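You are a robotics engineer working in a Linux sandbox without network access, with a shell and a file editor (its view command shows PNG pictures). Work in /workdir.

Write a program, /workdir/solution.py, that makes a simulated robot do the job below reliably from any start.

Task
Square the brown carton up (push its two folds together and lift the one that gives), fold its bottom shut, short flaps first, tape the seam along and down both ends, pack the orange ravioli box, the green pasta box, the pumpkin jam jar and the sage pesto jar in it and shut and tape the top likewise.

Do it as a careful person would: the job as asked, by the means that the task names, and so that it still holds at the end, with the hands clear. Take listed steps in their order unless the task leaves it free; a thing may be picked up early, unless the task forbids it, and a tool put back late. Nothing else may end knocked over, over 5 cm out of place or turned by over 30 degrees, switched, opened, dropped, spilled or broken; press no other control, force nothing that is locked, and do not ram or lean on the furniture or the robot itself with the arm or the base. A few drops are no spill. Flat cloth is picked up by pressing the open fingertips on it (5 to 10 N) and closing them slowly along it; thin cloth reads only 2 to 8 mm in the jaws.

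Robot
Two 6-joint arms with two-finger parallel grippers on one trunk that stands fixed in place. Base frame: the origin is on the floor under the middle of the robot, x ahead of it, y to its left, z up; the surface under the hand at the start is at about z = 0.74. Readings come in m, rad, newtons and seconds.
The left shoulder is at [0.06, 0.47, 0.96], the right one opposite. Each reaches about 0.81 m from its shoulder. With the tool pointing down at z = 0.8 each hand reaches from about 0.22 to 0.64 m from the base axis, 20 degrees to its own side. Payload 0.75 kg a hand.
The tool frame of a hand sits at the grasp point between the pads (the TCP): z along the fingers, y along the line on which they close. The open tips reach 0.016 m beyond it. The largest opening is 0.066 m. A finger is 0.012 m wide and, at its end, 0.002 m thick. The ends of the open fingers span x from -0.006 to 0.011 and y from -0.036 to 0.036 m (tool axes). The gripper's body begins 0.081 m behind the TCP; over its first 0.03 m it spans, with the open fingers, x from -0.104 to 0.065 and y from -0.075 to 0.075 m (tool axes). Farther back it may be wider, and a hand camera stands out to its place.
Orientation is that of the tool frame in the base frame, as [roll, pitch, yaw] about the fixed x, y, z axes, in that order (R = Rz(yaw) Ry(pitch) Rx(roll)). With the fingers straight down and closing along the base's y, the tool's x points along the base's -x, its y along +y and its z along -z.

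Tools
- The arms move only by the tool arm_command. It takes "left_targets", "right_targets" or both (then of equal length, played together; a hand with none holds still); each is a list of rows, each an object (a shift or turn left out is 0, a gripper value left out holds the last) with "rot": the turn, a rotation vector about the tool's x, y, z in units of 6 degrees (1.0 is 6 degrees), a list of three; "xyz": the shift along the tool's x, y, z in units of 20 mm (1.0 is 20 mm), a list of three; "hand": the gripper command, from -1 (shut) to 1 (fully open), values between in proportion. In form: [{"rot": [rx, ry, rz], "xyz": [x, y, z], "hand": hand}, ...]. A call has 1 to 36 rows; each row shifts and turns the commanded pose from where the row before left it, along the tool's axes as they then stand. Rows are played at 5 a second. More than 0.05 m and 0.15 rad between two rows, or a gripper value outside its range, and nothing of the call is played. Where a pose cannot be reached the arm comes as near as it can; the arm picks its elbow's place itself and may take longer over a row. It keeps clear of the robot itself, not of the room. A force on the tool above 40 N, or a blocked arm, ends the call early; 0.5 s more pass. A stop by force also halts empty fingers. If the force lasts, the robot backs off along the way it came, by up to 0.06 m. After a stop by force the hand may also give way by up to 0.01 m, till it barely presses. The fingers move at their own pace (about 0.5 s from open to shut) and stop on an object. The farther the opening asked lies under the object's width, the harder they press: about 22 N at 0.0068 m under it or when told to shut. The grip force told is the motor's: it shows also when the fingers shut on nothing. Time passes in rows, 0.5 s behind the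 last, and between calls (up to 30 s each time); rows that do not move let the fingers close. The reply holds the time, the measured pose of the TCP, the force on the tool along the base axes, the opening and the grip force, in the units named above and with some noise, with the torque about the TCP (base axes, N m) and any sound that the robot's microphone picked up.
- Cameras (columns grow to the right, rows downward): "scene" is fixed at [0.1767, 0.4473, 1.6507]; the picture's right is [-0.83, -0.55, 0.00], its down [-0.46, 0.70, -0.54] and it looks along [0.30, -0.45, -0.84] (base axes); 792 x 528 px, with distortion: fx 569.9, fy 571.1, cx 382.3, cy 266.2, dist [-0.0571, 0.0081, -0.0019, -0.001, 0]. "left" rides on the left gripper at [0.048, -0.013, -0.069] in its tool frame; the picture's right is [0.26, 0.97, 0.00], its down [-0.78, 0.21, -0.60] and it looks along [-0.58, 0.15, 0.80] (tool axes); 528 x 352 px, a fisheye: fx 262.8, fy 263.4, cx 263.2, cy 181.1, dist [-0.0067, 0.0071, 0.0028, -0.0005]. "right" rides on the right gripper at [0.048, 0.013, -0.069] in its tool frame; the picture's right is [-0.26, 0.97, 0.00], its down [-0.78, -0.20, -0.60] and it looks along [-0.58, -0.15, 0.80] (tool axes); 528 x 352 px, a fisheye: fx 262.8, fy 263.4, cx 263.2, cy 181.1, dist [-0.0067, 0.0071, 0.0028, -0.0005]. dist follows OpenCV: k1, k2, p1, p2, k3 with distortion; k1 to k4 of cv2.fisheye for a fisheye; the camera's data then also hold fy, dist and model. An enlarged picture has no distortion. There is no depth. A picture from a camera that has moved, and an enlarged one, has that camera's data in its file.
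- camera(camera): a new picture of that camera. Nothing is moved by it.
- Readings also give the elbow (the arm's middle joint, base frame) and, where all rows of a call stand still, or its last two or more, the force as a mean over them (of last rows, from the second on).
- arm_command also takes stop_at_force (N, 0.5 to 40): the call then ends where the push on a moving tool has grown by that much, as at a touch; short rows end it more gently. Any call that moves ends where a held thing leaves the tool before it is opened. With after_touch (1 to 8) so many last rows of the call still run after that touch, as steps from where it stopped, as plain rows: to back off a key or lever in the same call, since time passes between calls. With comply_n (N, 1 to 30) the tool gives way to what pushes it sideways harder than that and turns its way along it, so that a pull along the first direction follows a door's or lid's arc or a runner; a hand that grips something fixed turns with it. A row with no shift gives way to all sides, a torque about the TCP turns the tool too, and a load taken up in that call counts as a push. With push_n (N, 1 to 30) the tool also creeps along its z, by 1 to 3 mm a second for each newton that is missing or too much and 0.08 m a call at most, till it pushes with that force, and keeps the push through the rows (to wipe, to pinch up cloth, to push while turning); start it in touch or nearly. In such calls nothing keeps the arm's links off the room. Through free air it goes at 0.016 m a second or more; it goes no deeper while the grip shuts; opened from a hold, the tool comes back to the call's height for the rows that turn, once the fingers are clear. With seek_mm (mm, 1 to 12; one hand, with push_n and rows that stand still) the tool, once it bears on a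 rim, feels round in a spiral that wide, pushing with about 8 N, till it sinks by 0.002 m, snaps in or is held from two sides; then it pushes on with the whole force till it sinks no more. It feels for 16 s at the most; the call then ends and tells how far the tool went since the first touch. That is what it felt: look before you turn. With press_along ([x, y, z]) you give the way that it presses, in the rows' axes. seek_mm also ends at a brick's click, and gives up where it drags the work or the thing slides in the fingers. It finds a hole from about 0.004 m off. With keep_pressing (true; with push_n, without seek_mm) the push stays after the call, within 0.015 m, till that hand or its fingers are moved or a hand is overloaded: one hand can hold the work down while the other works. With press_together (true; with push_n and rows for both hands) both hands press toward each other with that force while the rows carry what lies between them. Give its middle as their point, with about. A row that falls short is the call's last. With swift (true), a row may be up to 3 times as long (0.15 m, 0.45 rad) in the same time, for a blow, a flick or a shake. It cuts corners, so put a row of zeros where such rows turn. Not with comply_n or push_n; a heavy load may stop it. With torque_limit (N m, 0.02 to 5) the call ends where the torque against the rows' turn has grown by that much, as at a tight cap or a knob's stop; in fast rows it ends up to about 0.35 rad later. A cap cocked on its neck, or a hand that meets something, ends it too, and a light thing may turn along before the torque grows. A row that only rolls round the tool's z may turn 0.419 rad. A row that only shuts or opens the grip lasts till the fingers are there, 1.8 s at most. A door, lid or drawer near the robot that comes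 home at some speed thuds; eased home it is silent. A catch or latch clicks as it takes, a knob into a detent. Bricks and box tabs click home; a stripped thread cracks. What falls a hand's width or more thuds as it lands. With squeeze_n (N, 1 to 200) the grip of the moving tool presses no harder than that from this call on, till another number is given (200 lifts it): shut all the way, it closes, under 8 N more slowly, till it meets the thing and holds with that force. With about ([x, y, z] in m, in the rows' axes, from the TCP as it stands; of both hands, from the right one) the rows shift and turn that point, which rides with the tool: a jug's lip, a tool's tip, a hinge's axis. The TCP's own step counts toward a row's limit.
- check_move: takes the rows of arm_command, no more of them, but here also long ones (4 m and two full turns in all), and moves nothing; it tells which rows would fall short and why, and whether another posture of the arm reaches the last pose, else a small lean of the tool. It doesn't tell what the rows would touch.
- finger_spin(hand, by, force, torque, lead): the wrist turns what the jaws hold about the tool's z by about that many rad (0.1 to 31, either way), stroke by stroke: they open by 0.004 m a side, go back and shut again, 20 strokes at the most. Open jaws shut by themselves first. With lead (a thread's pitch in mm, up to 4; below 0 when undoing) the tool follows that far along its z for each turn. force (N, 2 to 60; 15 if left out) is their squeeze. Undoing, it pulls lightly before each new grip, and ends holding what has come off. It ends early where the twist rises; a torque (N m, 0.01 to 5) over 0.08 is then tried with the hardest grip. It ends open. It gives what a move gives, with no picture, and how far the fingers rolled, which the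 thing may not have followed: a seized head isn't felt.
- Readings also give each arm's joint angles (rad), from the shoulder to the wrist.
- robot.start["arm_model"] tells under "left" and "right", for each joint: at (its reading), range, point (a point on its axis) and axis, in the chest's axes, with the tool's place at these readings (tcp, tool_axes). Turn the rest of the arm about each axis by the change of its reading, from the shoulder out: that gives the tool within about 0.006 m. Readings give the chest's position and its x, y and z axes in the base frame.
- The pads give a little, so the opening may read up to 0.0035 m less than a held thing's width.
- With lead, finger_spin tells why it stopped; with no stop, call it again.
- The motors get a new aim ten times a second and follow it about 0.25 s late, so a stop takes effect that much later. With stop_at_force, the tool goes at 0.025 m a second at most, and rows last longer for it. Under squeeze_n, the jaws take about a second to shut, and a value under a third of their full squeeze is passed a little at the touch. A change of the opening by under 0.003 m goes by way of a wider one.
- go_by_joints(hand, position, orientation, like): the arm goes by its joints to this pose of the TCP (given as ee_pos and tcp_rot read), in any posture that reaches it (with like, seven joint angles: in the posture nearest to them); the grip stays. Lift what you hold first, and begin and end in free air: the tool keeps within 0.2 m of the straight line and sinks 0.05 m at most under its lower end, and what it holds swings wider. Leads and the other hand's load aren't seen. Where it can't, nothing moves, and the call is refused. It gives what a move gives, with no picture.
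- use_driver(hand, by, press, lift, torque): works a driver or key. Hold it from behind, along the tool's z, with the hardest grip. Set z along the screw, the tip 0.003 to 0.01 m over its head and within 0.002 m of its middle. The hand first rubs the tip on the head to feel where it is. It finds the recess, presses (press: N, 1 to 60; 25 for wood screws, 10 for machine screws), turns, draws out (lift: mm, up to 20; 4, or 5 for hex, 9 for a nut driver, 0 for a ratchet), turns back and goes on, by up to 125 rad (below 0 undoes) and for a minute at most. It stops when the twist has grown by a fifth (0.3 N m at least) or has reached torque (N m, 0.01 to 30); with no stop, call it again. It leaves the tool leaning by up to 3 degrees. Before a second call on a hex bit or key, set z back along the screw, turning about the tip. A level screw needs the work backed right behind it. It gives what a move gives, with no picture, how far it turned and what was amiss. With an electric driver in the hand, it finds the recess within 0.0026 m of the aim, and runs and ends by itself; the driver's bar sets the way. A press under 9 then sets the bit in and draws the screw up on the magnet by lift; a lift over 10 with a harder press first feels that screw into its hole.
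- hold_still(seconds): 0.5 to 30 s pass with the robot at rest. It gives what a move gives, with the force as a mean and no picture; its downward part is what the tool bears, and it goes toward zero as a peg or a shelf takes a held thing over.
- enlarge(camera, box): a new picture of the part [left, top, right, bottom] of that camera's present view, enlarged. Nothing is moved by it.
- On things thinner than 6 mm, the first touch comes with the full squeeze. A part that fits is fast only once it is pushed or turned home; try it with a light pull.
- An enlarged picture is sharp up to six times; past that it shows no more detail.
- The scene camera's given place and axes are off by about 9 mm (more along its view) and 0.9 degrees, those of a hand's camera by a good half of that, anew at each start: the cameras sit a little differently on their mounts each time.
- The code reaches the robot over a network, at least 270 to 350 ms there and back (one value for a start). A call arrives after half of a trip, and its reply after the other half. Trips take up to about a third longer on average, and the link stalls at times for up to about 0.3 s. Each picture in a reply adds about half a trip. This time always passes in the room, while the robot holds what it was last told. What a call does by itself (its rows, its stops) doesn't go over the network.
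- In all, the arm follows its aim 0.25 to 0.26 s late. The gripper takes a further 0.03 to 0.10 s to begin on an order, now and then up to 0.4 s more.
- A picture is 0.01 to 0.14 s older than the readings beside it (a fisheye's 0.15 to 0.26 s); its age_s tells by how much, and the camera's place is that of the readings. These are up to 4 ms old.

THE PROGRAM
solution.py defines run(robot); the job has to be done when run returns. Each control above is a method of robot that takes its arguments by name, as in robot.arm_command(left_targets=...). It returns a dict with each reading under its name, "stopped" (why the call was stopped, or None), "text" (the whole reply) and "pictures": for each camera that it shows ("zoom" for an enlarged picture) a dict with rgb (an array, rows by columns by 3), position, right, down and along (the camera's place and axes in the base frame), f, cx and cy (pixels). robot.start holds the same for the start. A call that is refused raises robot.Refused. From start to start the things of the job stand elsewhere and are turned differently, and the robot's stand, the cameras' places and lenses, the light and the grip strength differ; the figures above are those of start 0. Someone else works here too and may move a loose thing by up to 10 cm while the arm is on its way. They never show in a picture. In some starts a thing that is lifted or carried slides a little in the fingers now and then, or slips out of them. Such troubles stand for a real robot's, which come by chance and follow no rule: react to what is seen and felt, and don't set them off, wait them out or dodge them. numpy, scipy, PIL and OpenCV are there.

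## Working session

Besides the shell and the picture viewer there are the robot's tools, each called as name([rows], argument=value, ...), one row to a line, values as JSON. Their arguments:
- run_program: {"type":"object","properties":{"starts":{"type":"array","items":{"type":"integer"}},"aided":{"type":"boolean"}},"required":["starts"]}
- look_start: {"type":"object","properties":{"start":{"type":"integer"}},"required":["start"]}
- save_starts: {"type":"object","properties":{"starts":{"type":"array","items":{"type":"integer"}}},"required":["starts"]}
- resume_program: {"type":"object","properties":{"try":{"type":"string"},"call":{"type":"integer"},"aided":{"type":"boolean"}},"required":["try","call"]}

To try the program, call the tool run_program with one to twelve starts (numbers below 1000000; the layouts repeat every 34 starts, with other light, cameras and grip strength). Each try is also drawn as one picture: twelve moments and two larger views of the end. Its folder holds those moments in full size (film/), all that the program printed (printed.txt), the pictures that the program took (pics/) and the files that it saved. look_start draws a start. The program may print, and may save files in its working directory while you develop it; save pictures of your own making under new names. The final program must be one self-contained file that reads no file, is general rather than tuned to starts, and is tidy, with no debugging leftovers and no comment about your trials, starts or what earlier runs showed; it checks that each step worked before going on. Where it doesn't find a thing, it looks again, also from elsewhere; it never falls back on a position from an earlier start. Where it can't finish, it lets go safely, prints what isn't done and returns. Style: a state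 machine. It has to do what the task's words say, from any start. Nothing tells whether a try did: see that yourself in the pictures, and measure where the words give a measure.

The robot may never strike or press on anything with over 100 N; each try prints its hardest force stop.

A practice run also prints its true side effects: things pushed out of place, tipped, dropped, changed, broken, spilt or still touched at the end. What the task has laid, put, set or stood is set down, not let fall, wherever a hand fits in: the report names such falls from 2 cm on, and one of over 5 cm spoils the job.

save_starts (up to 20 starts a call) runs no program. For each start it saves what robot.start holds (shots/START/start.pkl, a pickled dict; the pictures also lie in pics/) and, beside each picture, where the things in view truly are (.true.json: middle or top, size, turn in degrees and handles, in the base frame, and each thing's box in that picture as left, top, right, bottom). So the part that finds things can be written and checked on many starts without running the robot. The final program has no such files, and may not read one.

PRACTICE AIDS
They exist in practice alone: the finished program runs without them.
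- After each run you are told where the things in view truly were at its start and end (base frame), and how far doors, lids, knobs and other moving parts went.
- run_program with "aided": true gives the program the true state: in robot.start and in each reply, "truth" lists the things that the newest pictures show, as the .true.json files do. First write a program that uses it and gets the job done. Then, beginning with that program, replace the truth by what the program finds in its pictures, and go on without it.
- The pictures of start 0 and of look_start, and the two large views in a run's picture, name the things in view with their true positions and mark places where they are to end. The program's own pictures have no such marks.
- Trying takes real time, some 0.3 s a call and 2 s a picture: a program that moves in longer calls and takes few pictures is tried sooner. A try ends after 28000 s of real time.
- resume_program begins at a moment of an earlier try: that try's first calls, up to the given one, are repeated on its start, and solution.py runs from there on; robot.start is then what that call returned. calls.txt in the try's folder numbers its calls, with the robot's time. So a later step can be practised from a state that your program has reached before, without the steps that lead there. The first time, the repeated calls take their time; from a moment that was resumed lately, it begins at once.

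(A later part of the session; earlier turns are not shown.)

```bash
cd /workdir && cat src/b_look.py; cat mk; cat o; cat dev/tp.py; cat dev/log.py; cat dev/pics.py; ls; ls runs* 2>/dev/null | tail -20
```

```text
# -------------------------------------------------------------------------------------- shapes

STATIONS = (np.arange(10) + 0.5) / 10       # where a line is sampled
GUN_ROLLER, GUN_ROLL = np.array([0.1415, -0.0505, 0]), np.array([0.036, 0.009, 0])      # in the gun's axes
GUN_MIDDLE = TABLE + 0.029                  # height of the lying gun's axes
ROLLER, ROLL, TAPE = 0.012, 0.054, 0.048    # the radii of these two, and the tape's width


class Shape:
    """Four-cornered faces, which hide what is behind them, and the lines along which edges show."""

    def __init__(self, faces, lines=None):
        self.faces = np.array(faces, float)
        self.lines = sides(self.faces) if lines is None else np.array(lines, float)

    def __add__(self, other):
        return Shape(np.vstack([self.faces, other.faces]), np.vstack([self.lines, other.lines]))

    def placed(self, axes, origin):
        return Shape(self.faces @ axes.T + origin, self.lines @ axes.T + origin)


def sides(polygons):
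    return np.stack([polygons, np.roll(polygons, -1, axis=1)], axis=2).reshape(-1, 2, 3)


def points_on(lines, stations=STATIONS):
    return mix(lines[:, :1], lines[:, 1:], stations[:, None]).reshape(-1, 3)


def face(middle, one, other):
    return [middle - one - other, middle + one - other, middle + one + other, middle - one + other]


def block(middle, size):
    x, y, z = np.diag(size) / 2
    return Shape([face(middle + out, one, other) for out, one, other in ((z, x, y), (x, y, z), (-x, y, z), (y, x, z), (-y, x, z))])


def drum(middle, radius, height, eye=None):
    """An upright cylinder. Its lines are its upper rim or, for an eye, all of its outline."""
    spokes = np.array([[cos(angle), sin(angle), 0] for angle in range(0, 360, 20)]) * radius
    rise, faces = Z * height / 2, []
    for spoke, after in zip(spokes, np.roll(spokes, -1, axis=0)):
        faces.append(face(middle + (spoke + after) / 2, (after - spoke) / 2, rise))
    faces += [face(middle + rise, (spoke + after) / 2, (after - spoke) / 2) for spoke, after in zip(spokes[:9], spokes[1:])]
    lines = sides(np.array([middle + rise + spokes] + [middle - rise + spokes] * (eye is not None)))
    if eye is not None:
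        grazing = np.degrees(np.arccos(radius / norm(level(eye - middle))))
        feet = [middle + turn(Z, angle) @ unit(level(eye - middle)) * radius for angle in (grazing, -grazing)]
        lines = np.vstack([lines, [[foot - rise, foot + rise] for foot in feet]])
    return Shape(faces, lines)


def on_table(shape):
    """A rigid shape as a function of its x, y and yaw."""
    return lambda values: shape.placed(turn(Z, values[2]), [*values[:2], TABLE])


def good_shape(good, eye=None):
    if good.round:
        return lambda values: drum(at_height(values, good.middle[2]), good.size[0] / 2, good.size[2], eye)
    return on_table(block(Z * (good.middle[2] - TABLE), good.size))


def good_solid(good):
    return good_shape(good)(good.values)


def carton_shape(stance):
    """The carton's walls and flaps as a function of its x, y, yaw, corner and four flap angles."""
    def shape(values):
        x, y, yaw, corner, *flaps = values
        across, along, faces = np.array([sin(corner), -cos(corner), 0]) * WIDTH / 2, Y * LENGTH / 2, []
        for middle, half, angle, lower in zip((-across, across, along, -along), (along, along, across, across), flaps,
                                              (0, 0, CARD, CARD)):
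            inward = unit(np.array([half[1], -half[0], 0]) * (half[0] * middle[1] - half[1] * middle[0]))
            middle, rise = middle - inward * CARD / 2, Z * (HEIGHT / 2 - lower)
            faces.append(face(middle, half + 0.0012 * unit(half), rise))
            for end, bent in ((1, angle), (-1, 90 * (stance == UPRIGHT))):
                flap = (FLAP + 0.001) / 2 * (end * Z * cos(bent) + inward * sin(bent))
                faces.append(face(middle + end * rise + flap, half - 0.0023 * unit(half), flap))
        if stance == LYING:
            return Shape(faces).placed(turn(Z, yaw) @ turn(Y, -90), [x, y, TABLE + CARD + WIDTH / 2 * sin(corner)])
        return Shape(faces).placed(turn(Z, yaw), [x, y, stance])
    return shape


def carton_solid(box):
    return carton_shape(box.stance)(box.values)


def stiff_carton_shape(box):
    """A carton as a function of its x, y and yaw alone."""
    return lambda values: carton_shape(box.stance)([*values, *box.values[3:]])


def finger_shape(opening):
    """The fingers, in the tool's axes."""
    faces = []
    for side in (1, -1):
        end, root = (np.array([[0.002 + x * half, side * (opening / 2 + y), z] for x, y in ((1, 0), (1, thick), (-1, thick), (-1, 0))])
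                     for half, thick, z in ((0.005, 0.003, 0.016), (0.027, 0.032, -0.064)))
        faces += [[end[k], end[k - 1], root[k - 1], root[k]] for k in range(4)]
    return Shape(faces)


def tape_shape(eye):
    """The tape on the gun, from its roll to its roller, about the roller in the gun's axes."""
    roll, way = GUN_ROLL - GUN_ROLLER, unit(GUN_ROLLER - GUN_ROLL)
    out = turn(Z, np.degrees(np.arccos((ROLL - ROLLER) / norm(roll)))) @ way
    first, last = roll + ROLL * out, ROLLER * out
    web = Shape([face((first + last) / 2, (last - first) / 2, Z * TAPE / 2)])
    return drum(NONE, ROLLER, TAPE, eye) + drum(roll, ROLL, TAPE, eye) + Shape(web.faces, web.lines[::2])


BOARD_SHAPE = on_table(Shape([face(BOARD * Z, 0.1 * X, 0.15 * Y)]))
GUN_SHAPE = on_table(block(np.array([-0.089, -0.0167, 0.029]), [0.128, 0.02, 0.04]) + drum(GUN_ROLL + 0.052 * Z, 0.038, 0.002))
#!/usr/bin/env python3
# mk [-r RUN STATE[:k]] [-s STOP] [-j JUMP] [-w watch,states] [-t] extra files...
import sys,glob,pickle,py_compile,os,base64
os.chdir('/workdir'); a=sys.argv[1:]; head=''; eyes='src/b_eyes.py'
while a and a[0].startswith('-'):
    o=a.pop(0)
    if o=='-r':
        run=sorted(glob.glob(f'runs/{a.pop(0)}*'))[-1]; name,_,k=a.pop(0).partition(':')
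        n,st,m=[s for s in pickle.load(open(run+'/log.pkl','rb'))['snap'] if s[1]==name][int(k or 0)]
        head+=f'RESUME={base64.b64encode(m)!r}\n'; print('resume',run,'call',n); open('tmp/resume','w').write(f'{run} {n}')
    if o=='-s': head+=f'STOP={a.pop(0)!r}\n'
    if o=='-j': head+=f'JUMP={a.pop(0)!r}\n'
    if o=='-w': head+=f'WATCH={a.pop(0).split(",")!r}\n'
    if o=='-t': eyes='dev/truth_eyes.py'
open('solution.py','w').write(''.join(open(f).read() for f in['src/a_base.py','src/b_look.py',eyes,'src/c_moves.py','src/d_job.py','dev/aid.py']+a)+head)
py_compile.compile('solution.py',doraise=True)
#!/bin/bash
# o RUN [from-pattern] [lines] [width]
for d in runs/$1*; do echo "--- $d"; tr -s ' ' < $d/out.txt | sed 's/\[ /[/g; s/\. / /g; s/\.\]/]/g; s/ e \[.*//; s/the force on the tool passed its limit at//; s/(the readings.*//; s/stopped in //' | awk -v p="${2:-.}" '$0~p{f=1} f' | grep -v "survey done\|draw_near done\|goal .0 0 0\|^ ! [0-9]* ..heard: rip.. $" | cut -c1-${4:-130} | head -${3:-30}; done
# tp.py RUN... : compact taping story
import sys,glob,re
for a in sys.argv[1:]:
  for d in sorted(glob.glob(f'/workdir/runs/{a}*')):
    print('---',d.split('/')[-1]); s=''
    for l in open(d+'/out.txt'):
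        l=' '.join(l.split()).replace('[ ','[')
        if m:=re.match(r'\[(\d+)\] gun up (\d+)',l): s+=f'\n[{m[1]}] up{m[2]} '
        elif m:=re.match(r'\[\d+\] lead \[(.*?)\]',l): s+='L('+m[1].replace(' ',',')+') '
        elif 'roller NONE' in l: s+='L? '
        elif m:=re.match(r'\[\d+\] \[(-?\d+), (-?\d+), (-?\d+)\] (\d)((?:SNAP)*) (-?\d+) (-?\d+)',l):
            s+=(f'w{m[2]}' if abs(int(m[1]))>120 else m[1])+(f':{m[6]}' if m[4]=='1' else 'x')+(f'a{m[7]}' if m[7]!='0' else '')+'S'*(len(m[5])//4)+' '
        elif m:=re.match(r'\[\d+\] bare \[(.*?)\]',l): s+='BARE['+m[1]+'] '
        elif m:=re.match(r'(tape_\w+|fetch_gun): (.*)',l): s+='!'+m[2][:22]+' '
        elif l.startswith('== turn_over'): s+='TURN '
    print(s.strip())
# log.py RUNDIR from to : calls with tips, forces, stretch
import sys,glob,pickle,numpy as np
from scipy.spatial.transform import Rotation as R
run=sorted(glob.glob(f'/workdir/runs/{sys.argv[1]}*'))[-1]; a,b=map(int,sys.argv[2:4]); hs=sys.argv[4:] or ['left','right']
for n,c,k,r,A in pickle.load(open(run+'/log.pkl','rb'))['log']:
    if a<=n<=b and c not in('camera','enlarge'):
        s=f'{n}'
        for h in hs:
            p=np.array(r[h+'_ee_pos']); M=R.from_euler('xyz',r[h+'_tcp_rot']).as_matrix(); w=p-0.1997*M[:,2]-[0.06,0.47 if h=='left' else -0.47,0.96]
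            s+=f" | {(A[h][1]*1000).round().astype(int)} e{((A[h][1]-A[h][0])*1000).round().astype(int)} F{np.round(r[h+'_force']).astype(int)} s{np.linalg.norm(w)*1000:.0f}"
        print(' '.join(s.split()),(r['stopped'] or '')[:70])
# pics.py RUN cols width crop(l,t,r,b or -) calls... : pictures of those calls -> tmp/a.png
import sys,glob,pickle
from PIL import Image,ImageDraw
run=sorted(glob.glob(f'/workdir/runs/{sys.argv[1]}*'))[-1]; cols=int(sys.argv[2]); w=int(sys.argv[3]); crop=None if sys.argv[4]=='-' else tuple(map(int,sys.argv[4].split(',')))
calls=[e[0] for e in pickle.load(open(run+'/log.pkl','rb'))['log'] if e[1] in('camera','enlarge')]
fs=sorted((f for f in glob.glob(run+"/pics/*.png") if not f.split("/")[-1].startswith("000")),key=lambda f:int(f.split("/")[-1].split("_")[0])); M=dict(zip(calls[::-1],fs[::-1]))
ims=[]
for a in sys.argv[5:]:
    for n in ([k for k in calls if int(a.split("-")[0])<=k<=int(a.split("-")[1])] if "-" in a else [min(calls,key=lambda k:abs(k-int(a)))]):
        im=Image.open(M[n]).convert('RGB')
        if crop and 'scene' in M[n]: im=im.crop(crop)
        im=im.resize((w,int(w*im.height/im.width)),Image.LANCZOS); ImageDraw.Draw(im).text((2,2),str(n),fill=(0,255,0),font_size=16); ims.append(im)
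h=max(i.height for i in ims); W=Image.new('RGB',(cols*w,h*((len(ims)+cols-1)//cols)))
for j,im in enumerate(ims): W.paste(im,((j%cols)*w,(j//cols)*h))
W.save('/workdir/tmp/a.png')
__pycache__
dev
mk
o
pics
runs
shots
solution.py
src
src_061
src_0614
src_063
start0
tmp
062_start46
062_start47
062_start50
062_start51
062_start52
062_start53
062_start54
062_start55
063_start35
063_start40
063_start44
063_start45
063_start49
063_start51
063_start53
063_start55
063_start57
063_start58
063_start60
063_start64
```

```bash
cd /workdir && python3 dev/tp.py 063; cat dev/aid.py | head -120
```

```text
--- 063_start35

--- 063_start40
[255] up22 L(13,0,3) w-42:-3 w-25:0 w-9x L(8,0,0) -94:-7S -68:-10S L(11,0,0) -42:1S -16:-5S L(14,0,4) 12:-8S 40:1S 68:1S 92:-2S 112:-11S w-4xS w-4xa15S w-4xa-15S w-21xS w-21xa15S w-21xa-15SS w-38xSS w-38xa15SS w-38xa-15SS BARE[128 146] 
[657] up22 L(-2,0,8) L(-1,0,-1) L(-3,0,-1) L(-6,0,0) 112:10 w-4:-19 w-21:-19 w-38x BARE[128 146] 
[782] up22 L(3,0,8) L(2,0,0) L(0,0,-1) L(-9,0,0) 112:7 w-4:-22 w-21x w-38x BARE[128 146] 
[905] up22 L(-3,0,-2) L(-4,0,-3) L(-13,0,-2) 112:1 w-4:-28 w-21x w-38x BARE[128 146] TURN BARE[-146 -128 -100 -80 -60 -40 -20 0 20 40 60 80 100 128 146] TURN
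--- 063_start44
[191] up22 L(8,0,12) w-42:6 w-25:9 w-9:3 L(11,0,9) -94:-1S -68:2S L(10,0,8) -42:4S -16:1S L(10,0,11) 12:-11S 40:-2S 68:-14S 92:-8S 112xS w-4xS w-4xa15S w-4xa-15S w-21xS w-21xa15SS w-21xa-15SS w-38xSS w-38xa15SS w-38xa-15SS BARE[80 100 128 146] 
[575] up22 L? L? L(-10,0,0) L(-13,0,-2) L(-14,0,-3) 68x 68xa14 68:-20a-14 92x 112x w-4x w-4xa15 w-4xa-15 w-21:2 w-38:-13 BARE[] TURN
--- 063_start45
[187] up22 L(-9,0,6) w-42:0 w-25:0 w-9:0 L(-15,0,5) -94:-7 -68:-4 L(-13,0,2) -42:4 -16:1 L(-11,0,10) 12:-2 40:7 68:4 92:7 112:-8 w-4:-4 w-21:5 w-38:14 BARE[128 146] 
[393] up0 !the tape gun is not he BARE[128 146] 
[428] up22 L(5,0,2) L(8,0,-4) L(9,0,-4) L(9,0,-4) 112x 112xa14 112xa-14 w-4x w-4:-22a15 w-21:-19 w-38:-28 BARE[] TURN 
[929] up22 w-42x w-42xa15 w-42xa-15 w-25x w-25xa15 w-25xa-15 w-9x w-9xa15 w-9xa-15 !no tape sticks to the  
[1217] up22 L(-1,0,-4) w-42:-6 w-25:-6 w-9:-6 L(5,0,-5) -94:-1 -68:8 L(8,0,-6) -42:1 -16:7 L(0,0,3) 12:-8 40:-5 68:-2 92:-2 112:-5 w-4:-10 w-21:-7 w-38x BARE[128 146] 
[1440] up22 L(4,0,0) L(8,0,-2) L(8,0,-14) L(20,0,-2) 112:7 w-4:14 w-21:14 w-38:17 BARE[]
--- 063_start49
[202] up21 L? L? w-42:12 w-25:12 w-9:12 L(10,0,5) -94:8 -68x L(9,0,2) -42:1 -16:1 L(10,0,-1) 12:1 40:7 68:4 92x 112:-8 w-4:2 w-21:5 w-38:2 BARE[] TURN
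--- 063_start51
[234] up22 L(-8,0,0) w-42x w-42xa15 w-42xa-15 w-25:-15 w-9:-9 L(-15,0,13) -94:-22 -68:-13 L(-10,0,9) -42:-11 -16:-11 L(-4,0,0) 12:4 40:7 68:7 92:7 112:-8 w-4:8 w-21x w-38x BARE[146] 
[504] up22 L? L? L(-9,0,7) L(-7,0,8) L(-7,0,8) w-21x w-21xa15 w-21xa-15 w-38x w-38xa15 w-38xa-15 BARE[146] 
[726] up22 L? L(0,0,-2) L(0,0,-4) L(3,0,-2) L(4,0,-3) w-21x w-21xa15 w-21:-25a-15 w-38x BARE[146] 
[894] up22 L? L? L(1,0,-2) L(3,0,0) L(2,0,0) w-21x w-21xa15 w-21:-25a-15 w-38x BARE[] TURN 
[1476] up22 L(2,0,5) w-42:3 w-25:0 w-9:-3 L(5,0,-2) -94:5 -68:8 L(9,0,-2) -42:1 -16:7 L(8,0,-6)
--- 063_start53
[269] up22 L? L? w-42x w-42xa15 w-42xa-15 w-25x w-25xa15 w-25xa-15 w-9x w-9xa15 w-9xa-15 !no tape sticks to the  
[580] up22 L(18,0,-15) w-42x w-42xa15 w-42xa-15 w-25x w-25xa15 w-25xa-15 w-9x w-9xa15 w-9xa-15 L? L? -94x -68x L? L? -42x -16x !no tape sticks to the  
[912] up22 L(13,0,4) w-42x w-42xa15 w-42xa-15 w-25x w-25xa15 w-25xa-15 w-9x w-9xa15 w-9xa-15 L(-13,0,-6) -94x -68:-1 L(-19,0,-7) -42:-2 -16:7 L(-21,0,-7) 12:1 40:4 68:4 92x 112:-8 w-4x w-4xa15 w-4xa-15 w-21x w-21xa15S w-21xa-15S w-38xS w-38xa15S w-38xa-15S BARE[-146 128 146] 
[1490] up22 L(3,0,36) w-42:0 w-25:-3 w-9:-3 L(-8,0,-10) L(-14,0,-16) L(-15,0,-16) 112xS 112xa14S 112:4a-14S w-4xS w-4xa15S w-4xa-15S w-21:-22S w-38:-25S
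--- 063_start55
[196] up22 L? L? w-42x w-42xa15 w-42xa-15 w-25x w-25xa15 w-25xa-15 w-9x w-9xa15 w-9xa-15 !no tape sticks to the  
[489] up22 L? L(-22,0,19) w-42x w-42xa15 w-42xa-15 w-25x w-25xa15 w-25xa-15 w-9x w-9xa15 w-9xa-15 L(4,0,-12) -94:-10 -68x L(1,0,-6) -42x -16x !no tape sticks to the  
[883] up22 L(-5,0,5) w-42x w-42xa15 w-42xa-15 w-25x w-25xa15 w-25xa-15 w-9x w-9xa15 w-9xa-15 -94x -68x L(12,0,-2) -42:10 -16:4 L(14,0,2) 12:-5 40:-2 68:-5 92:-5 112:-11 w-4:-22 w-21x w-38x BARE[-146 128 146] BARE[-146 128 146] 
[1455] up22 L(-19,0,13) w-42x w-42:0a15 w-25:0 w-9x L(-17,0,2) L(-20,0,9) L(-15,0,-4) 112:-2S w-4:-25S w-21:-22S w-38:-16S BARE[] TURN
--- 063_start57
[188] up22 L(4,0,-8) w-42:0 w-25x w-9:-6 L(7,0,6) -94:-4 -68:-7 L(2,0,-1) -42:-2 -16:7 L(11,0,3) 12:1 40:1 68:-2 92:-2 112:-14 w-4:5 w-21:11 w-38:8 BARE[] TURN 
[680] up22 L(11,0,-24) w-42:-24 w-25:-15S w-9:-6S L(16,0,-4) -94:2S -68:-4S L(16,0,-9) -42:1S -16:4S L(11,0,0) 12:-5S 40:-5S 68:-5S 92:-5S 112:-11S w-4xS w-4:-7a15S w-21:-7S w-38:-4S BARE[]
--- 063_start58
[195] up0 !the tape gun is not he 
[283] up0 !the tape gun is not he 
[389] up21 L? L? w-42x w-42xa15 w-42xa-15 w-25x w-25xa15 w-25xa-15 w-9:-15 L(-1,0,-7) -94x -68x L(20,0,4) -42x -16:7 L(28,0,-2) 12:7 40:13 68:7 92:7 112x w-4:-1 w-21:-1 w-38x BARE[] TURN 
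[1009] up22 L(3,0,-8) w-42:-3 w-25:-3 w-9:-3 L(0,0,-8) -94:2 -68:8 L(-4,0,-5) -42:-2 -16:4 L(-1,0,-9) 12:7 40:4 68:10 92:7 112:-2 w-4:2 w-21:2 w-38:2S BARE[]
--- 063_start60
[171] up0 !the tape gun is not he 
[254] up22 L(19,0,-1) w-42:-6 w-25:-6 w-9:-9 L(15,0,10) -94:-19 -68:-10 L(19,0,-5) -42:4 -16:4 L(15,0,3) 12:-2 40:-5 68:-2 92x 112x w-4:5S w-21:14S w-38:17S BARE[80] 
[451] up22 L(17,0,-1) L(2,0,-1) L(2,0,-1) L(11,0,-2) 68:7 92x BARE[60 80] 
[532] up22 L(6,0,-3) L(-2,0,-1) L(-2,0,-1) L(2,0,-1) 40:7 68:4 92x
--- 063_start64
[217] up22 L(11,0,5) w-42:-6 w-25:-3 w-9:-3 L(12,0,6) -94:-7 -68:-7 L(13,0,-1) -42:4 -16:1 L(13,0,1) 12:4 40:1 68:4 92:1 112:-8 w-4:-13 w-21:-4 w-38x BARE[128 146] 
[418] up22 L? L(4,0,4) L(1,0,9) L(2,0,8) L(1,0,8) 112:10 w-4:-4 w-21:5 w-38x BARE[146] 
[533] up22 L? L(5,0,4) L(4,0,0) L(4,0,-2) L(4,0,-2) w-21:14 w-38:8 BARE[] TURN 
[913] up22 L(-5,0,0) w-42:0 w-25:0 w-9:0 L(-4,0,4) -94:-7 -68:-7 L(-5,0,-2) -42:-5 -16:4 L(-4,0,0) 12:1 40:1 68:1 92:1 112:-5 w-4:-10 w-21:-1 w-38x BARE[128 146] 
[1106] up22 L? L(9,0,1) L(9,0,-4) L(9,0,-4) L(8,0,-4) 112:10 w-4x w-4xa15 w-4xa-15 w-21:-13 w-38:-13 BARE[]


# ---- development only
import pickle, base64, traceback, time
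np.set_printoptions(precision=3, suppress=True, linewidth=200)
import builtins
def print(*a):
    with open('out.txt','a') as f: builtins.print(*a,file=f)
SHOWGOODS=[0]; LOG=[]; SNAP=[]; TRUTH={}; SEEN={}; COUNT=[0]; LASTPIC=[0]; LOOKS=[]
def mm(p): return (np.array(p)*1000).round().astype(int)
def pack(o):
    if isinstance(o,Arm): return {'__arm':o.name}
    if isinstance(o,(Place,Aim)): return {'__c':type(o).__name__,**{k:pack(v) for k,v in vars(o).items()}}
    if isinstance(o,Counter): return o
    if isinstance(o,dict): return {k:pack(v) for k,v in o.items()}
    if isinstance(o,(list,tuple)): return type(o)(pack(v) for v in o)
    return o
def unpack(o,job=None):
    if isinstance(o,Counter): return o
    if isinstance(o,dict) and '__arm' in o: return getattr(job,o['__arm'])
    if isinstance(o,dict) and '__c' in o:
        x=object.__new__(globals()[o['__c']]); vars(x).update({k:unpack(v,job) for k,v in o.items() if k!='__c'}); return x
    if isinstance(o,dict): return {k:unpack(v,job) for k,v in o.items()}
    if isinstance(o,(list,tuple)): return type(o)(unpack(v,job) for v in o)
    return o
def own(o): return pack({k:v for k,v in vars(o).items() if not isinstance(v,(Rig,Arm,Eyes,Sight)) and k not in('robot','dbg','last')})
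def memory(job):
    return pickle.dumps({'job':own(job),'eyes':own(job.eyes),'left':own(job.left),'right':own(job.right),'n':COUNT[0],'seen':SEEN})
_call=Rig.call
def call(self,control,**k):
    r=_call(self,control,**k); COUNT[0]+=1
    if 'truth' in r and r.get('pictures'):
        if LASTPIC[0]!=COUNT[0]-1: TRUTH.clear()
        LASTPIC[0]=COUNT[0]; TRUTH.update({t['name']:t for t in r['truth']}); SEEN.update(TRUTH)
    LOG.append((COUNT[0],control,{a:b for a,b in k.items() if not a.endswith('targets')},{a:b for a,b in r.items() if a!='pictures'},{a.name:(a.aim.point,a.point,a.sag) for a in self.arms}))
    odd=[l[:140] for l in r['text'].split('\n') if l and not l.startswith(('left_','right_','chest','clock','stopped: None','stopped: no','stops so far','pic','left joints','right joints'))]
    if control in('arm_command','go_by_joints') and (odd or r['stopped']): print('  !',COUNT[0],[o for o in odd if not o.startswith('stopped')],(r['stopped'] or '')[:90])
    if 'clock' in r: self.clock=r['clock']
    return r
Rig.call=call
def corner():
    for T in(TRUTH,SEEN):
        for k in('left','right'):
            if f'brown carton {k} wall' in T: return T[f'brown carton {k} wall']['now']
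    return 85
def true_box():
    T=TRUTH; g=lambda k:T.get('brown carton'+k); W=[np.array(g(k)['centre']) if g(k) else None for k in('',' back wall',' left wall',' right wall')]
    if all(w is None for w in W): return None
    if g('') and g('')['tilt']<30 or g('') and g('')['tilt']>150: v=turn(Z,g('')['yaw'])@-X
    elif W[2] is not None and W[3] is not None: v=unit(level(W[2]-W[3]))
    elif g(''): v=turn(Z,g('')['yaw'])@-X
    else:
        k=[k for k in(' back wall',' left wall',' right wall') if g(k)][0]; v=unit(level(np.array(g(k)['centre'])-g(k)['pivot'])+1e-9)
        if k!=' back wall': v=np.cross(Z,v)
    if v@[-0.4,0.9,0]<0: v=-v
    if W[2] is not None and W[3] is not None: c=(W[2]+W[3])/2
    elif W[0] is not None and W[1] is not None: c=(W[0]+W[1])/2
    elif W[0] is not None and g('')['tilt']<10:
        a=corner(); c=W[0]-v*0.075*cos(a)+Z*(0.075*sin(a)+0.0018)
    elif W[1] is not None and corner()<10: c=W[1]+v*0.075-Z*0.005
    elif W[2] is not None and corner()<10: c=W[2]-v*0.11-Z*0.002
    else: return None
    return Place(c,heading(v)-90)
def status():
    if not TRUTH: return ''
    s=''.join(f" {''.join(w[0] for w in n.split()[2:])}={x['now']:.0f}" for n,x in sorted(TRUTH.items()) if 'now' in x and (abs(x['now'])>1.5) and not ('bottom' in n and abs(x['now']-90)<1.5 or 'wall' in n and abs(x['now']-89.5)<1) and 'back wall' not in n and 'right wall' not in n)
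    b=true_box()
    if b: s+=''.join(f" {n[:2]}{mm(b.local(x['centre']))}t{x.get('tilt',0):.0f}" for n,x in TRUTH.items() if n in BERTHS and SHOWGOODS[0] and norm(b.local(x['centre'])[:2])<0.13)
    k=TRUTH.get('brown carton',{})
    return s+(f" | {mm(b.middle)} {b.yaw:.0f}" if b else ' | ?')+f" t{k.get('tilt')}"
def note(self,tag,*v):
    SHOWGOODS[0]=tag=='out'; watched=self.state in globals().get('WATCH',()) and AIDED[0]
    if watched: self.rig.call('camera',camera='scene')
    print(f"[{COUNT[0]}] {tag}",*[mm(x) if np.abs(x).max()<2 else np.round(x) for x in v],*([] if not watched else [gunline(self),status().split('|')[1]] if gunline(self) else [status()]),'e',*[mm(a.point-a.aim.point) for a in self.rig.arms])
def gunline(self):
    if np.allclose(self.right.work,TIP) or 'red tape gun' not in TRUTH: return ''
    h=true_hold(self.right); b=true_box() or self.box; r=self.right.tcp+self.right.axes@h.roller
    g=TRUTH['red tape gun']; d=unit(np.array(g['centre'])-g['handles'][0]); rake=np.degrees(np.arctan2(-d@b.v,-d[2]))-10.6
    return f"roller {mm(b.local(r)-Z*0.054)} rake {rake:.0f} tw {wrap(heading(d)-heading(-b.v)):.0f},{g['tilt']} slip {mm(h.roller-self.right.work)} F{np.round(self.right.force@b.axes).astype(int)}"
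class Hold:
    def __init__(s,axes,roller): s.axes,s.roller=axes,np.array(roller)
def true_hold(arm):
    g=TRUTH['red tape gun']; p,R=arm.tcp,arm.axes; c=R.T@(np.array(g['centre'])-p); hd=R.T@(np.array(g['handles'][0])-p); d=unit(c-hd)
    G=turn(Z,180)@rotation(Y*np.arctan2(d[2],d[0]))@np.diag([-1.,1,-1]); G=G@rotation(Z*(np.arcsin(d@G[:,1])-np.arctan2(0.0167,0.0893)))
    return Hold(G,(c+hd)/2+G@(GUN_ROLLER-[-0.0446,-0.0083,0]))
Job.note=note; AIDED=[False]
def spy(cls,name,show):
    f=getattr(cls,name)
    def g(self,*a,**k):
        if cls is Eyes: LOOKS.append((COUNT[0],name,pack([x for x in a if not isinstance(x,(Sight,map)) and not (isinstance(x,list) and x and isinstance(x[0],Shape))]),own(self)))
        r=f(self,*a,**k)
        try: print(f'   [{COUNT[0]}]',name,*show(self,r,*a))
        except Exception as e: print('   spy',name,repr(e))
        return r
    setattr(cls,name,g)
def off(r,name,period=360):
    if r is None: return ['NONE']
    t=TRUTH.get(name)
    return [mm(r.middle[:2]),round(r.yaw)]+(['err',mm(r.middle-t['centre']),round(wrap(r.yaw-t['yaw'],period)),f"t{t.get('tilt')}"] if t else [])
def show_carton(self,c,guesses,*a):
    b=true_box(); s=['LOU'[[LYING,ON_FLAPS,UPRIGHT].index(c.stance)]+'T'*c.taped,mm(c.middle[:2]),round(c.yaw),round(c.corner),c.flaps.round().astype(int)]
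    if b:
        f=c.flaps.copy()
        for n,x in TRUTH.items():
            if 'flap' in n and c.stance!=LYING and x['pivot'][2]>c.stance:
                l=c.local(np.array(x['pivot'])); f[(0 if l[0]<0 else 1) if 'front' in n or 'back' in n else (2 if l[1]>0 else 3)]=x['now']
        s+=['err',mm((c.middle-b.middle)@c.axes),round(c.yaw-b.yaw),round(c.corner-corner()),(c.flaps-f).round().astype(int)]
    return s
def show_roller(self,r,box):
    if r is None: return ['NONE']
    a=self.rig.right; s=[mm(box.local(r)-Z*0.054)]
    if 'red tape gun' in TRUTH: s+=['err',mm(box.local(r)-(true_box() or box).local(a.tcp+a.axes@true_hold(a).roller))]
    return s
spy(Eyes,'carton',show_carton); spy(Eyes,'roller',show_roller)
spy(Eyes,'gun_in',lambda s,r,*a:off(r,'red tape gun'))
spy(Eyes,'good_in',lambda s,r,sight,g,*a:[g.name.split()[0],sight.views[0].arm.name[0],'side'*g.tipped]+off(r,g.name,180))
spy(Eyes,'board',lambda s,r,*a:off(r[0],'gift board',180)+[x for n,g in r[1].items() for x in [n[:2]]+off(g,n,180)[2:4]])
spy(Eyes,'bare',lambda s,r,*a:[mm(r),(np.array(s.dbg)*100).round().astype(int)])
def run(robot):
    job=Job(robot); AIDED[0]='truth' in robot.start; SEEN.update({t['name']:t for t in robot.start.get('truth',[])}); job.rig.clock=robot.start['clock']
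```

```bash
cd /workdir && cat src/b_eyes.py
```

```text
# ---------------------------------------------------------------------------------------- eyes

CLEAR = 1.03                                # fingertips this high pass over everything on the table
CAMERA_DOUBT = np.array([0.04, 0.028, 0.042, 0.004, 0.004, 0.004])    # of a camera's turn and shift, in the tool's axes
POSTURE_DOUBT = np.array([0.006, 0.006, 0.006, 0.0015, 0.0015, 0.002])  # what of these changes from look to look
TAPE_WAY = [-HALF - 0.032, -HALF - 0.014, *np.linspace(-0.1, 0.1, 11), HALF + 0.014, HALF + 0.032]   # where tape is looked for
ELSEWHERE = [NONE, 0.02 * X, 0.1 * Y, -0.1 * Y, 0.1 * X, -0.06 * X]     # where to look for a thing, from where it is expected


def lens(arm):
    """The place of a hand's camera, in the tool's axes."""
    return np.array([0.048, -0.013 * arm.side, -0.069])


def viewing(arm, target, distance, side=None):
    """The hand's camera on a target, which then shows in the part of the picture that the fingers leave free."""
    side = unit(level(arm.shoulder - target)) if side is None else side

    def aim(lean):
        axes = leaning(side, lean)
        camera = target - distance * axes @ [-0.33, 0.08 * arm.side, 0.94]
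        return Aim(camera + axes @ (arm.work - lens(arm)), axes, opening=OPEN)
    return aim(max(range(-10, 41, 2), key=lambda lean: min(arm.room([aim(lean)]), 0.3) - 0.001 * abs(lean - 15)))


def over(layer, threshold, width=0.05):
    """1 where a layer is well over a threshold, -1 where it is well under it."""
    return np.clip((layer - threshold) / width, -1, 1)


def solved(misses, first):
    """The values, near the first ones, at which some misses in pixels vanish."""
    return least_squares(lambda values: np.append(misses(values), values - first), first, x_scale=0.01).x


class View:
    """A hand camera's picture. The camera's pose is read from the motors; its error is a turn and a shift."""

    def __init__(self, arm, picture, mount=NONE):
        self.arm = arm
        self.focal, self.centre = np.array([picture["f"], picture["fy"]]), np.array([picture["cx"], picture["cy"]])
        self.bending = [*picture["dist"][::-1], 1]
        self.position = picture["position"] + arm.axes @ mount
        self.axes = np.column_stack([picture[name] for name in ("right", "down", "along")])
        self.error = np.zeros(6)
        logs = np.log(cv2.GaussianBlur(picture["rgb"].astype(np.float32), (0, 0), 0.9) + 6)
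        self.light = logs.mean(axis=2)
        self.warm, self.green = logs[..., 0] - logs[..., 2], logs[..., 1] - (logs[..., 0] + logs[..., 2]) / 2
        dark = (self.light < np.percentile(self.light, 85) - 0.75) & (self.warm < 0.4) & (self.green < 0.12)
        self.clear = cv2.dilate(cv2.erode(dark.astype(np.uint8), np.ones((5, 5))), np.ones((11, 11))) == 0
        self.clear &= ~self.cover(finger_shape(arm.opening).placed(arm.axes, arm.tcp), margin=4)
        slopes = sum((cv2.Sobel(layer, -1, 1, 0) + 1j * cv2.Sobel(layer, -1, 0, 1)) ** 2 / 64
                     for layer in (self.light, 1.5 * self.warm, 2 * self.green))
        self.slopes = slopes / (np.abs(slopes) + 0.03 ** 2)     # the edges' direction, doubled, as complex numbers

    def without(self, shapes, margin):
        """The pixels in which neither the robot nor one of some shapes shows."""
        return self.clear & ~np.any([self.cover(shape, margin=margin) for shape in shapes], axis=0)

    def focus(self, name, table, others):
        """Get ready to look for a thing, but not where other shapes are."""
        self.free = self.without(others, 2)
        self.edges, self.tint = self.free * self.slopes, self.free * self.colour(name, table)

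    def project(self, points, change=0.0):
        error = self.error + change
        local = (points - self.position - error[3:]) @ (rotation(error[:3]) @ self.axes)
        radius = norm(local[..., :2]) + 1e-9
        angle = np.arctan2(radius, local[..., 2])
        return self.centre + self.focal * local[..., :2] * (angle * np.polyval(self.bending, angle ** 2) / radius)[..., None]

    @staticmethod
    def sample(layer, pixels):
        x, y = np.moveaxis(np.rint(pixels).astype(int), -1, 0)
        inside = (x >= 0) & (x < layer.shape[1]) & (y >= 0) & (y < layer.shape[0])
        return layer[y * inside, x * inside] * inside

    def cover(self, shape, shrink=1, margin=0):
        """The pixels that a shape covers."""
        mask = np.zeros(np.array(self.light.shape) // shrink, np.uint8)
        for rim in self.project(points_on(sides(shape.faces), np.arange(4) / 4)).reshape(-1, 16, 2):
            cv2.fillPoly(mask, [np.rint(((rim + 0.5) / shrink - 0.5) * 8).astype(np.int32)], 1, shift=3)
        return cv2.dilate(mask, np.ones((2 * margin + 1,) * 2)) > 0

    def trace(self, shape):
        """Which points on a shape's lines are in sight; their pixels, their normals and the length each stands for."""
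        points, faces, camera = points_on(shape.lines), shape.faces, self.position + self.error[3:]
        spans = faces[:, [1, 3]] - faces[:, :1]
        frames = np.linalg.inv(np.concatenate([spans, np.cross(spans[:, :1], spans[:, 1:])], axis=1))
        eye, rays = (camera - faces[:, :1]) @ frames, (points - camera) @ frames
        share = -eye[..., 2] / (rays[..., 2] + 1e-12)
        across = np.maximum(*[np.abs(eye[..., k] + share * rays[..., k] - 0.5) for k in (0, 1)])
        seen = ~((share > 0) & (share < 0.996) & (across < 0.52)).any(axis=0)
        pixels = self.project(points[seen])
        steps = (self.project(points_on(shape.lines, STATIONS + 0.1 / len(STATIONS))[seen]) - pixels) * 10
        lengths = norm(steps) + 1e-9
        spots, along = pixels @ [1, 1j], steps @ [1, 1j] / lengths
        apart, crossing = (spots[:, None] - spots) * along.conj(), (along[:, None] * along.conj()).imag
        doubles = (np.abs(apart.imag) < 2.5) & (np.abs(apart.real) <= lengths / 2) & (np.abs(crossing) < 0.3)
        return seen, pixels, steps[:, ::-1] * [1, -1] / lengths[:, None], lengths / doubles.sum(axis=1)

    def anchor(self, shape):
        """What tells, for a shape that has moved, where the middle of the part is that now shows."""
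        seen, pixels, _, lengths = self.trace(shape)
        weights = np.full(len(seen), 1e-6)
        weights[seen] += lengths * self.sample(self.free, pixels)
        return lambda moved: weights @ points_on(moved.lines) / weights.sum()

    def profile(self, pixels, normals, offsets):
        """How well the picture's edges lie across the normals at offsets from the pixels, from -1 to 1."""
        found = self.sample(self.edges, pixels[:, None] + offsets[:, None] * normals[:, None])
        return (found * (normals @ [1, -1j])[:, None] ** 2).real

    def support(self, shape):
        """The length of a shape's lines that lies on edges, and the length that is free to be seen."""
        _, pixels, normals, lengths = self.trace(shape)
        return lengths @ self.profile(pixels, normals, np.arange(-1, 2)).max(axis=1), lengths @ self.sample(self.free, pixels)

    def coarse(self, reach):
        """Edges and tint at a third of the size, with a margin."""
        layers = cv2.GaussianBlur(np.dstack([self.edges.real, self.edges.imag, 0.4 * self.tint]).astype(np.float32), (0, 0), 2)
        small = cv2.resize(layers, np.array(self.tint.shape[::-1]) // 3, interpolation=cv2.INTER_AREA)
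        return np.pad(small, ((reach, reach), (reach, reach), (0, 0)))

    def best_shift(self, shape, layers, reach):
        """How well a shape fits at best when it is shifted in the picture, and that shift."""
        _, pixels, normals, lengths = self.trace(shape)
        cover = self.cover(shape, 3)
        marks = np.zeros(cover.shape, complex)
        x, y = np.rint((pixels + 0.5) / 3 - 0.5).astype(int).T
        inside = (x >= 0) & (x < cover.shape[1]) & (y >= 0) & (y < cover.shape[0])
        np.add.at(marks, (y[inside], x[inside]), (lengths * (normals @ [1, 1j]) ** 2)[inside])
        left, top, width, height = cv2.boundingRect(cover.astype(np.uint8))
        if not width:
            return 0.0, np.zeros(2)
        pattern = np.dstack([marks.real, marks.imag, cover])[top:top + height, left:left + width].astype(np.float32)
        window = layers[top:top + height + 2 * reach, left:left + width + 2 * reach]
        _, best, _, where = cv2.minMaxLoc(cv2.matchTemplate(window, pattern, cv2.TM_CCORR))
        return best, 3.0 * (np.array(where) - reach)

    def table_warmth(self, *shapes):
        """The colour of the table around some shapes."""
        grid = self.project(np.array([[x, y, TABLE] for x in np.arange(0.3, 0.66, 0.01) for y in np.arange(-0.6, 0.3, 0.01)]))
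        bare = self.without(shapes, 7) & (self.warm > 0.2) & (self.warm < 0.8)
        return np.median(self.sample(self.warm + 0.1 * self.light, grid)[self.sample(bare, grid)])

    def colour(self, name, table):
        """1 where the picture has the colour of a thing, -1 where it has not, 0 where that cannot be told."""
        warm, green, more = self.warm, self.green, self.warm + 0.1 * self.light - table
        if name == "carton":
            return over(more, 0.055, 0.04) * (more < 0.75)
        if name == "board":
            cold = -warm - 0.2 * self.light
            return np.where((more > 0.5) | (green > 0.18), 0.5, over(cold, np.percentile(cold[self.clear], 98) - 0.09))
        if name == "gun":
            return over(-green, 0.1)
        if name == "tape":
            return over(more, 0.45, 0.15)
        if "orange" in name:
            return np.minimum(over(more, 0.35, 0.1), over(green, 0.05))
        if "green" in name:
            return over(green - 0.25 * warm, 0.12)
        return np.maximum(over(green, 0.15), over(more, 0.35, 0.1)) * (self.light < np.log(225))

    def finger_shift(self, light):
        """How far the camera sits from its given place on the hand, as told by where the open fingers are dark."""
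        arm = self.arm
        tips = arm.tcp + np.array([[0.0055, side * 0.0335, 0.016] for side in (1, -1)]) @ arm.axes.T
        roots = tips + np.array([[0.012, side * 0.008, -0.03] for side in (1, -1)]) @ arm.axes.T
        dark, found = np.argwhere(light < np.percentile(light, 85) - 0.9)[:, ::-1], []
        for tip, root in zip(self.project(tips), self.project(roots)):
            near = np.vstack([dark[norm(dark - tip) < 45], root])
            found.append(near[np.argsort(near @ (tip - root))[-4:]].mean(axis=0))
        return solved(lambda shift: self.project(tips, np.append(NONE, arm.axes @ shift)) - found, NONE)


class Sight:
    """Views taken together, with the errors that their cameras are expected to have, and the covariance of those."""

    def __init__(self, views, errors, doubt):
        self.views, self.expected, self.doubt = views, errors, doubt
        self.errors = errors

    @property
    def errors(self):
        return np.ravel([view.error for view in self.views])

    @errors.setter
    def errors(self, errors):
        for view, error in zip(self.views, np.reshape(errors, (-1, 6))):
            view.error = error

    def search(self, shape, options, reach):
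        """The best of some values for shape(values), with the first two changed so that it falls on its image."""
        self.errors = self.expected
        layers = [view.coarse(reach) for view in self.views]
        fits = [[view.best_shift(option, coarse, reach) for view, coarse in zip(self.views, layers)] for option in map(shape, options)]
        values, fit = max(zip(options, fits), key=lambda pair: sum(score for score, _ in pair[1]))
        anchors = [view.anchor(shape(values)) for view in self.views]
        pixels = [view.project(anchor(shape(values))) + shift for view, anchor, (_, shift) in zip(self.views, anchors, fit)]

        def misses(two):
            moved = shape([*two, *values[2:]])
            return [view.project(anchor(moved)) - pixel for view, anchor, pixel in zip(self.views, anchors, pixels)]
        values = np.array([*solved(misses, values[:2]), *values[2:]])
        for view, anchor, pixel in zip(self.views, anchors, pixels):
            point = anchor(shape(values))
            view.error = view.error + np.append(solved(lambda spin: view.project(point, np.append(spin, NONE)) - pixel, NONE), NONE)
        return values

    def align(self, shape, guess, spread, blurs):
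        """Draw the lines of shape(values), and the cameras with them, onto the edges in the pictures."""
        values, count = np.array(guess, float), len(guess)
        prior = block_diag(np.diag(1 / np.square(spread)), np.linalg.inv(self.doubt))
        for blur in blurs:
            now = shape(values)
            points = points_on(now.lines)
            moved = np.array([points_on(shape(values + step).lines) for step in np.diag(spread) * 1e-3])
            normal, pull = prior.copy(), prior @ np.concatenate([guess - values, self.expected - self.errors])
            for k, view in enumerate(self.views):
                seen, pixels, normals, lengths = view.trace(now)
                offsets = np.arange(-2.5, 2.51, 0.25) * blur
                votes = np.maximum(view.profile(pixels, normals, offsets), 0) ** 3 * np.exp(-0.5 * (offsets / blur) ** 2)
                total = votes.sum(axis=1) + 1e-9
                miss, weight = 1.4 * votes @ offsets / total, total / (total + 1) * lengths / (30 * blur)
                slopes = np.zeros((len(prior), len(pixels), 2))
                slopes[:count] = (view.project(moved[:, seen]) - pixels) / (1e-3 * np.array(spread))[:, None, None]
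                slopes[count + 6 * k:][:6] = [(view.project(points[seen], step) - pixels) / 1e-5 for step in 1e-5 * np.eye(6)]
                slopes = (slopes * normals).sum(axis=-1)
                normal += slopes * weight @ slopes.T
                pull += slopes * weight @ miss
            step = np.linalg.solve(normal, pull)
            values, self.errors = values + step[:count], self.errors + step[count:]
        self.left_doubt = np.linalg.inv(normal)[count:, count:]
        return values

    def merit(self, shape):
        """How well a shape's lines and its cover agree with the pictures."""
        return sum(np.dot(view.support(shape), [1, -0.65]) + 0.03 * np.maximum(view.tint[view.cover(shape)], -0.25).sum()
                   for view in self.views)

    def shows(self, shape):
        """Whether enough of a shape's lines lie on edges, and enough of its cover has its colour, in every view."""
        for view in self.views:
            found, length = view.support(shape)
            tint = view.tint[view.cover(shape) & view.free]
            if length < 50 or found < 0.45 * length or tint.sum() < mix(0.3, -0.35, ramp(found / length, 0.5, 0.68)) * tint.size:
                return False
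        return True

    def locate(self, shape, guess, yaws, reach):
        """The x, y and yaw of a rigid shape, tried at yaws from a guess and within a reach in the pictures; or None."""
        values = self.search(shape, [np.add(guess, [0, 0, yaw]) for yaw in yaws], reach)
        values = self.search(shape, [values + [0, 0, yaw] for yaw in ((-6, 0, 6) if len(yaws) > 1 else (0,))], 8)
        values = self.align(shape, values, [0.02, 0.02, 10], [4, 3, 3, 2, 2, 1.5, 1.5, 1, 1])
        return values if self.shows(shape(values)) else None

    def locate_carton(self, guesses, yaws):
        """The carton that fits best, tried at yaws and corners from some guesses; or None."""
        fits = []
        for guess in guesses:
            shape, spread = carton_shape(guess.stance), [0.05, 0.05, 15, 10, *[8 if flap in guess.loose else 1 for flap in range(4)]]
            first = self.search(shape, [guess.values + yaw * np.eye(8)[2] for yaw in yaws], 30)
            for corner in guess.corner + np.array([0, -12, 12] if guess.corner > 14 else [0]):
                values = self.search(shape, [np.array([*first[:2], first[2] + yaw, corner, *first[4:]]) for yaw in (-12, -6, 0, 6, 12)], 20)
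                values = self.align(shape, values, spread, [4, 4, 3, 3, 2, 2, 1.5])
                fits.append((self.merit(shape(values)), values, self.errors, guess, shape, spread))
        _, values, self.errors, guess, shape, spread = max(fits, key=lambda fit: fit[0])
        for blurs in ([3, 2, 2, 1.5], [2, 1.5, 1.5, 1.2, 1, 1, 1]):
            for flap in guess.loose:
                options = [np.where(np.arange(8) == 4 + flap, angle, values) for angle in range(-100, 101, 5)]
                values = max(options, key=lambda option: self.merit(shape(option)) - 0.4 * abs(option[4 + flap] - guess.flaps[flap]))
            values = self.align(shape, values, spread, blurs)
        box = Carton(Place([*values[:2], 0], values[2]), guess.stance, max(2, values[3]), values[4:], guess.taped)
        return box if self.shows(shape(values)) else None


class Eyes:
    """Finds things with the hand cameras, and learns as it goes by how much these are off their readings."""

    def __init__(self, rig):
        self.rig = rig
        self.errors, self.doubt = np.zeros(12), np.diag(np.tile(CAMERA_DOUBT, 2) ** 2)
        self.last = None                                # the sight in which something was last found
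        self.tables = {}                                # the table's colour in each camera
        self.mounts = {"left": NONE, "right": NONE}     # how far each camera sits from its given place on the hand

    def calibrate(self):
        """Tell the cameras' places from the fingers, which alone stay dark over changing backgrounds."""
        arms = self.rig.arms
        rounds = [[View(arm, self.rig.robot.start["pictures"][arm.name]) for arm in arms]]
        rounds += [self.look(arms, np.array([x, y, TABLE]), 0.52).views for x, y in ((0.5, -0.05), (0.48, -0.3), (0.38, -0.18))]
        for arm, views in zip(arms, zip(*rounds)):
            self.mounts[arm.name] = views[-1].finger_shift(np.max([view.light for view in views], axis=0))
            self.tables[arm.name] = views[-1].table_warmth()

    def view(self, arm):
        return View(arm, self.rig.call("camera", camera=arm.name)["pictures"][arm.name], self.mounts[arm.name])

    @staticmethod
    def link(arms):
        """What takes both cameras' errors, in their tools' axes, to those of some arms in the base's axes."""
        return np.vstack([np.kron([[arm.side > 0, arm.side < 0]], block_diag(arm.axes, arm.axes)) for arm in arms])

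    def sight(self, arms, slack=1):
        link = self.link(arms)
        return Sight([self.view(arm) for arm in arms], link @ self.errors,
                     link @ self.doubt @ link.T + np.diag(np.tile(slack * POSTURE_DOUBT, len(arms)) ** 2))

    def look(self, arms, target, distance):
        """Point the cameras of some arms at a target."""
        rig = self.rig
        rig.rise(CLEAR, arms)
        rig.enter([viewing(arm, target, distance) if arm in arms else None for arm in rig.arms])
        return self.sight(arms)

    def close_look(self, arm):
        """A look from where a hand is. What it finds is placed as that hand has to be told, but for the height."""
        spin = level(self.link([arm]) @ self.errors)
        return Sight([self.view(arm)], np.append(spin, np.cross(spin, arm.axes @ lens(arm))),
                     np.diag(np.square([0.015, 0.015, 0.001, 0.0003, 0.0003, 0.006])))

    def tinted(self, sight, name, *others):
        sight.errors = sight.expected
        for view in sight.views:
            view.focus(name, self.tables[view.arm.name], others)
        return sight

    def learn(self, sight):
        """Take in what a sight has shown of its cameras' errors."""
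        gain = self.doubt @ self.link([view.arm for view in sight.views]).T @ np.linalg.inv(sight.doubt)
        self.errors = self.errors + gain @ (sight.errors - sight.expected)
        self.doubt = self.doubt + gain @ (sight.left_doubt - sight.doubt) @ gain.T + 0.1 * np.diag(np.tile(POSTURE_DOUBT, 2) ** 2)

    def find(self, what, arms, guess, height, distance, locate):
        """Look for a thing with locate(sight, guess), also from elsewhere, and once more if it shows off to a side."""
        for aside in ELSEWHERE:
            aim = Place(guess.middle + aside, guess.yaw)
            for again in (False, True):
                self.last = self.look(arms, at_height(aim.middle, height), distance)
                found = locate(self.last, aim)
                if found is None:
                    break
                if again or norm(level(found.middle - aim.middle)) < 0.06:
                    return found
                aim = found
        raise Trouble(f"the {what} is not to be seen")

    def carton(self, guesses, arms=None, turns=20):
        """The carton, which is expected to be like one of some guesses, and about where the first one is."""
        def locate(sight, aim):
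            for view in sight.views:
                self.tables[view.arm.name] = view.table_warmth(*[carton_solid(guess.at(aim)) for guess in guesses])
            return self.tinted(sight, "carton").locate_carton([guess.at(aim) for guess in guesses], range(-turns, turns + 1, 10))
        pose = (TABLE, 0.52) if guesses[0].corner < 40 else (guesses[0].stance + 0.02, 0.42)
        box = self.find("carton", arms or self.rig.arms, guesses[0], *pose, locate)
        self.learn(self.last)
        return box

    def bare(self, box):
        """Where no tape shows on its way up one end wall, along the seam and down the other, from the middle on."""
        def shade(way, across):
            view = sight.views[int(way < 0)]
            spots = [seen.point(side * u, np.clip(s, -HALF, HALF), HEIGHT / 2 + CARD - max(0, abs(s) - HALF))
                     for side in (1, -1) for u in across for s in (way - 0.004, way, way + 0.004)]
            return np.median([view.sample(layer, view.project(np.array(spots))) for layer in (view.warm, view.light)], axis=1)
        rig = self.rig
        rig.rise(CLEAR)
        rig.enter([viewing(arm, box.point(0, 0.06 * arm.side, HEIGHT / 2), 0.37, arm.side * Y) for arm in rig.arms])
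        sight = self.sight(rig.arms)
        seen = self.rigid(sight, "carton", stiff_carton_shape(box), box, [0], 15) or box
        contrasts = [np.abs(shade(way, (0.009, 0.013, 0.017)) - shade(way, (0.036, 0.045, 0.054))).sum() for way in TAPE_WAY]
        self.dbg = contrasts
        return [way for way, contrast in zip(TAPE_WAY, contrasts) if contrast < (0.11 if abs(way) > HALF else 0.25)]

    def rigid(self, sight, name, shape, guess, yaws, reach, *others):
        """A rigid thing that is known by its colour, or None."""
        values = self.tinted(sight, name, *others).locate(shape, guess.values[:3], yaws, reach)
        return None if values is None else guess.at(Place([*values[:2], 0], values[2]))

    def board(self, names):
        """The board, and the goods on it: two boxes, then two jars, of which the second is the greener one."""
        def locate(sight, aim):
            board, view = self.rigid(sight, "board", BOARD_SHAPE, aim, range(-90, 90, 10), 35), sight.views[0]
            goods.clear()
            for name in names if board else ():
                good = self.good_in(sight, Good(name, board.middle, 0).standing(board), 90, map(good_solid, goods))
                if good is None:
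                    return None
                goods.append(good)
            if board and np.less(*[(view.green - 0.25 * view.warm)[view.cover(good_solid(jar))].mean() for jar in goods[:1:-1]]):
                goods[2:] = goods[2].at(goods[3]), goods[3].at(goods[2])
            return board
        goods = []
        board = self.find("board with its goods", [self.rig.left], Place([0.44, 0.2, TABLE], 0), TABLE, 0.48, locate)
        return board, {good.name: good for good in goods}

    def gun_in(self, sight, guess, turns):
        return self.rigid(sight, "gun", GUN_SHAPE, Place(at_height(guess.middle, GUN_MIDDLE), guess.yaw),
                          range(-turns, turns + 1, 10), 40)

    def gun(self, guess, turns):
        return self.find("tape gun", [self.rig.right], guess, GUN_MIDDLE, 0.4, lambda sight, aim: self.gun_in(sight, aim, turns))

    def good_in(self, sight, guess, turns, others):
        shape = good_shape(guess, sight.views[0].position)
        return self.rigid(sight, guess.name, shape, guess, [0] if guess.round else range(-turns, turns + 1, 10), 45, *others)

    def good(self, arm, guesses, others):
        """A good that is like one of some guesses, wherever the shapes of other things are not."""
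        def locate(sight, aim):
            fits = []
            for guess in guesses:
                good = self.good_in(sight, guess.at(aim), 90, others)
                if good:
                    fits.append((sight.merit(good_solid(good)), good))
            return max(fits, key=lambda fit: fit[0])[1] if fits else None
        return self.find(guesses[0].name, [arm], guesses[0], guesses[0].middle[2], 0.42, locate)

    def roller(self, box):
        """Where the left hand's camera sees the tape gun's roller, but for its place along the seam; or None."""
        right, sight = self.rig.right, self.sight([self.rig.left], 2)
        seen = self.rigid(sight, "carton", stiff_carton_shape(box), box, [0], 12)
        if seen is None:
            return None
        sight = Sight(sight.views, sight.errors, 1e-10 * np.eye(6))
        across, along, up = box.local(right.point)
        axes = right.axes @ HELD_GUN
        tape = tape_shape((sight.views[0].position - right.point) @ axes)
        values = self.tinted(sight, "tape").locate(
            lambda values: tape.placed(turn(box.v, values[2]) @ axes, seen.point(values[0], along, values[1])), [across, up, 0], [-8, 0, 8], 15)
        return None if values is None else box.point(values[0], along, values[1] + 0.007)
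```

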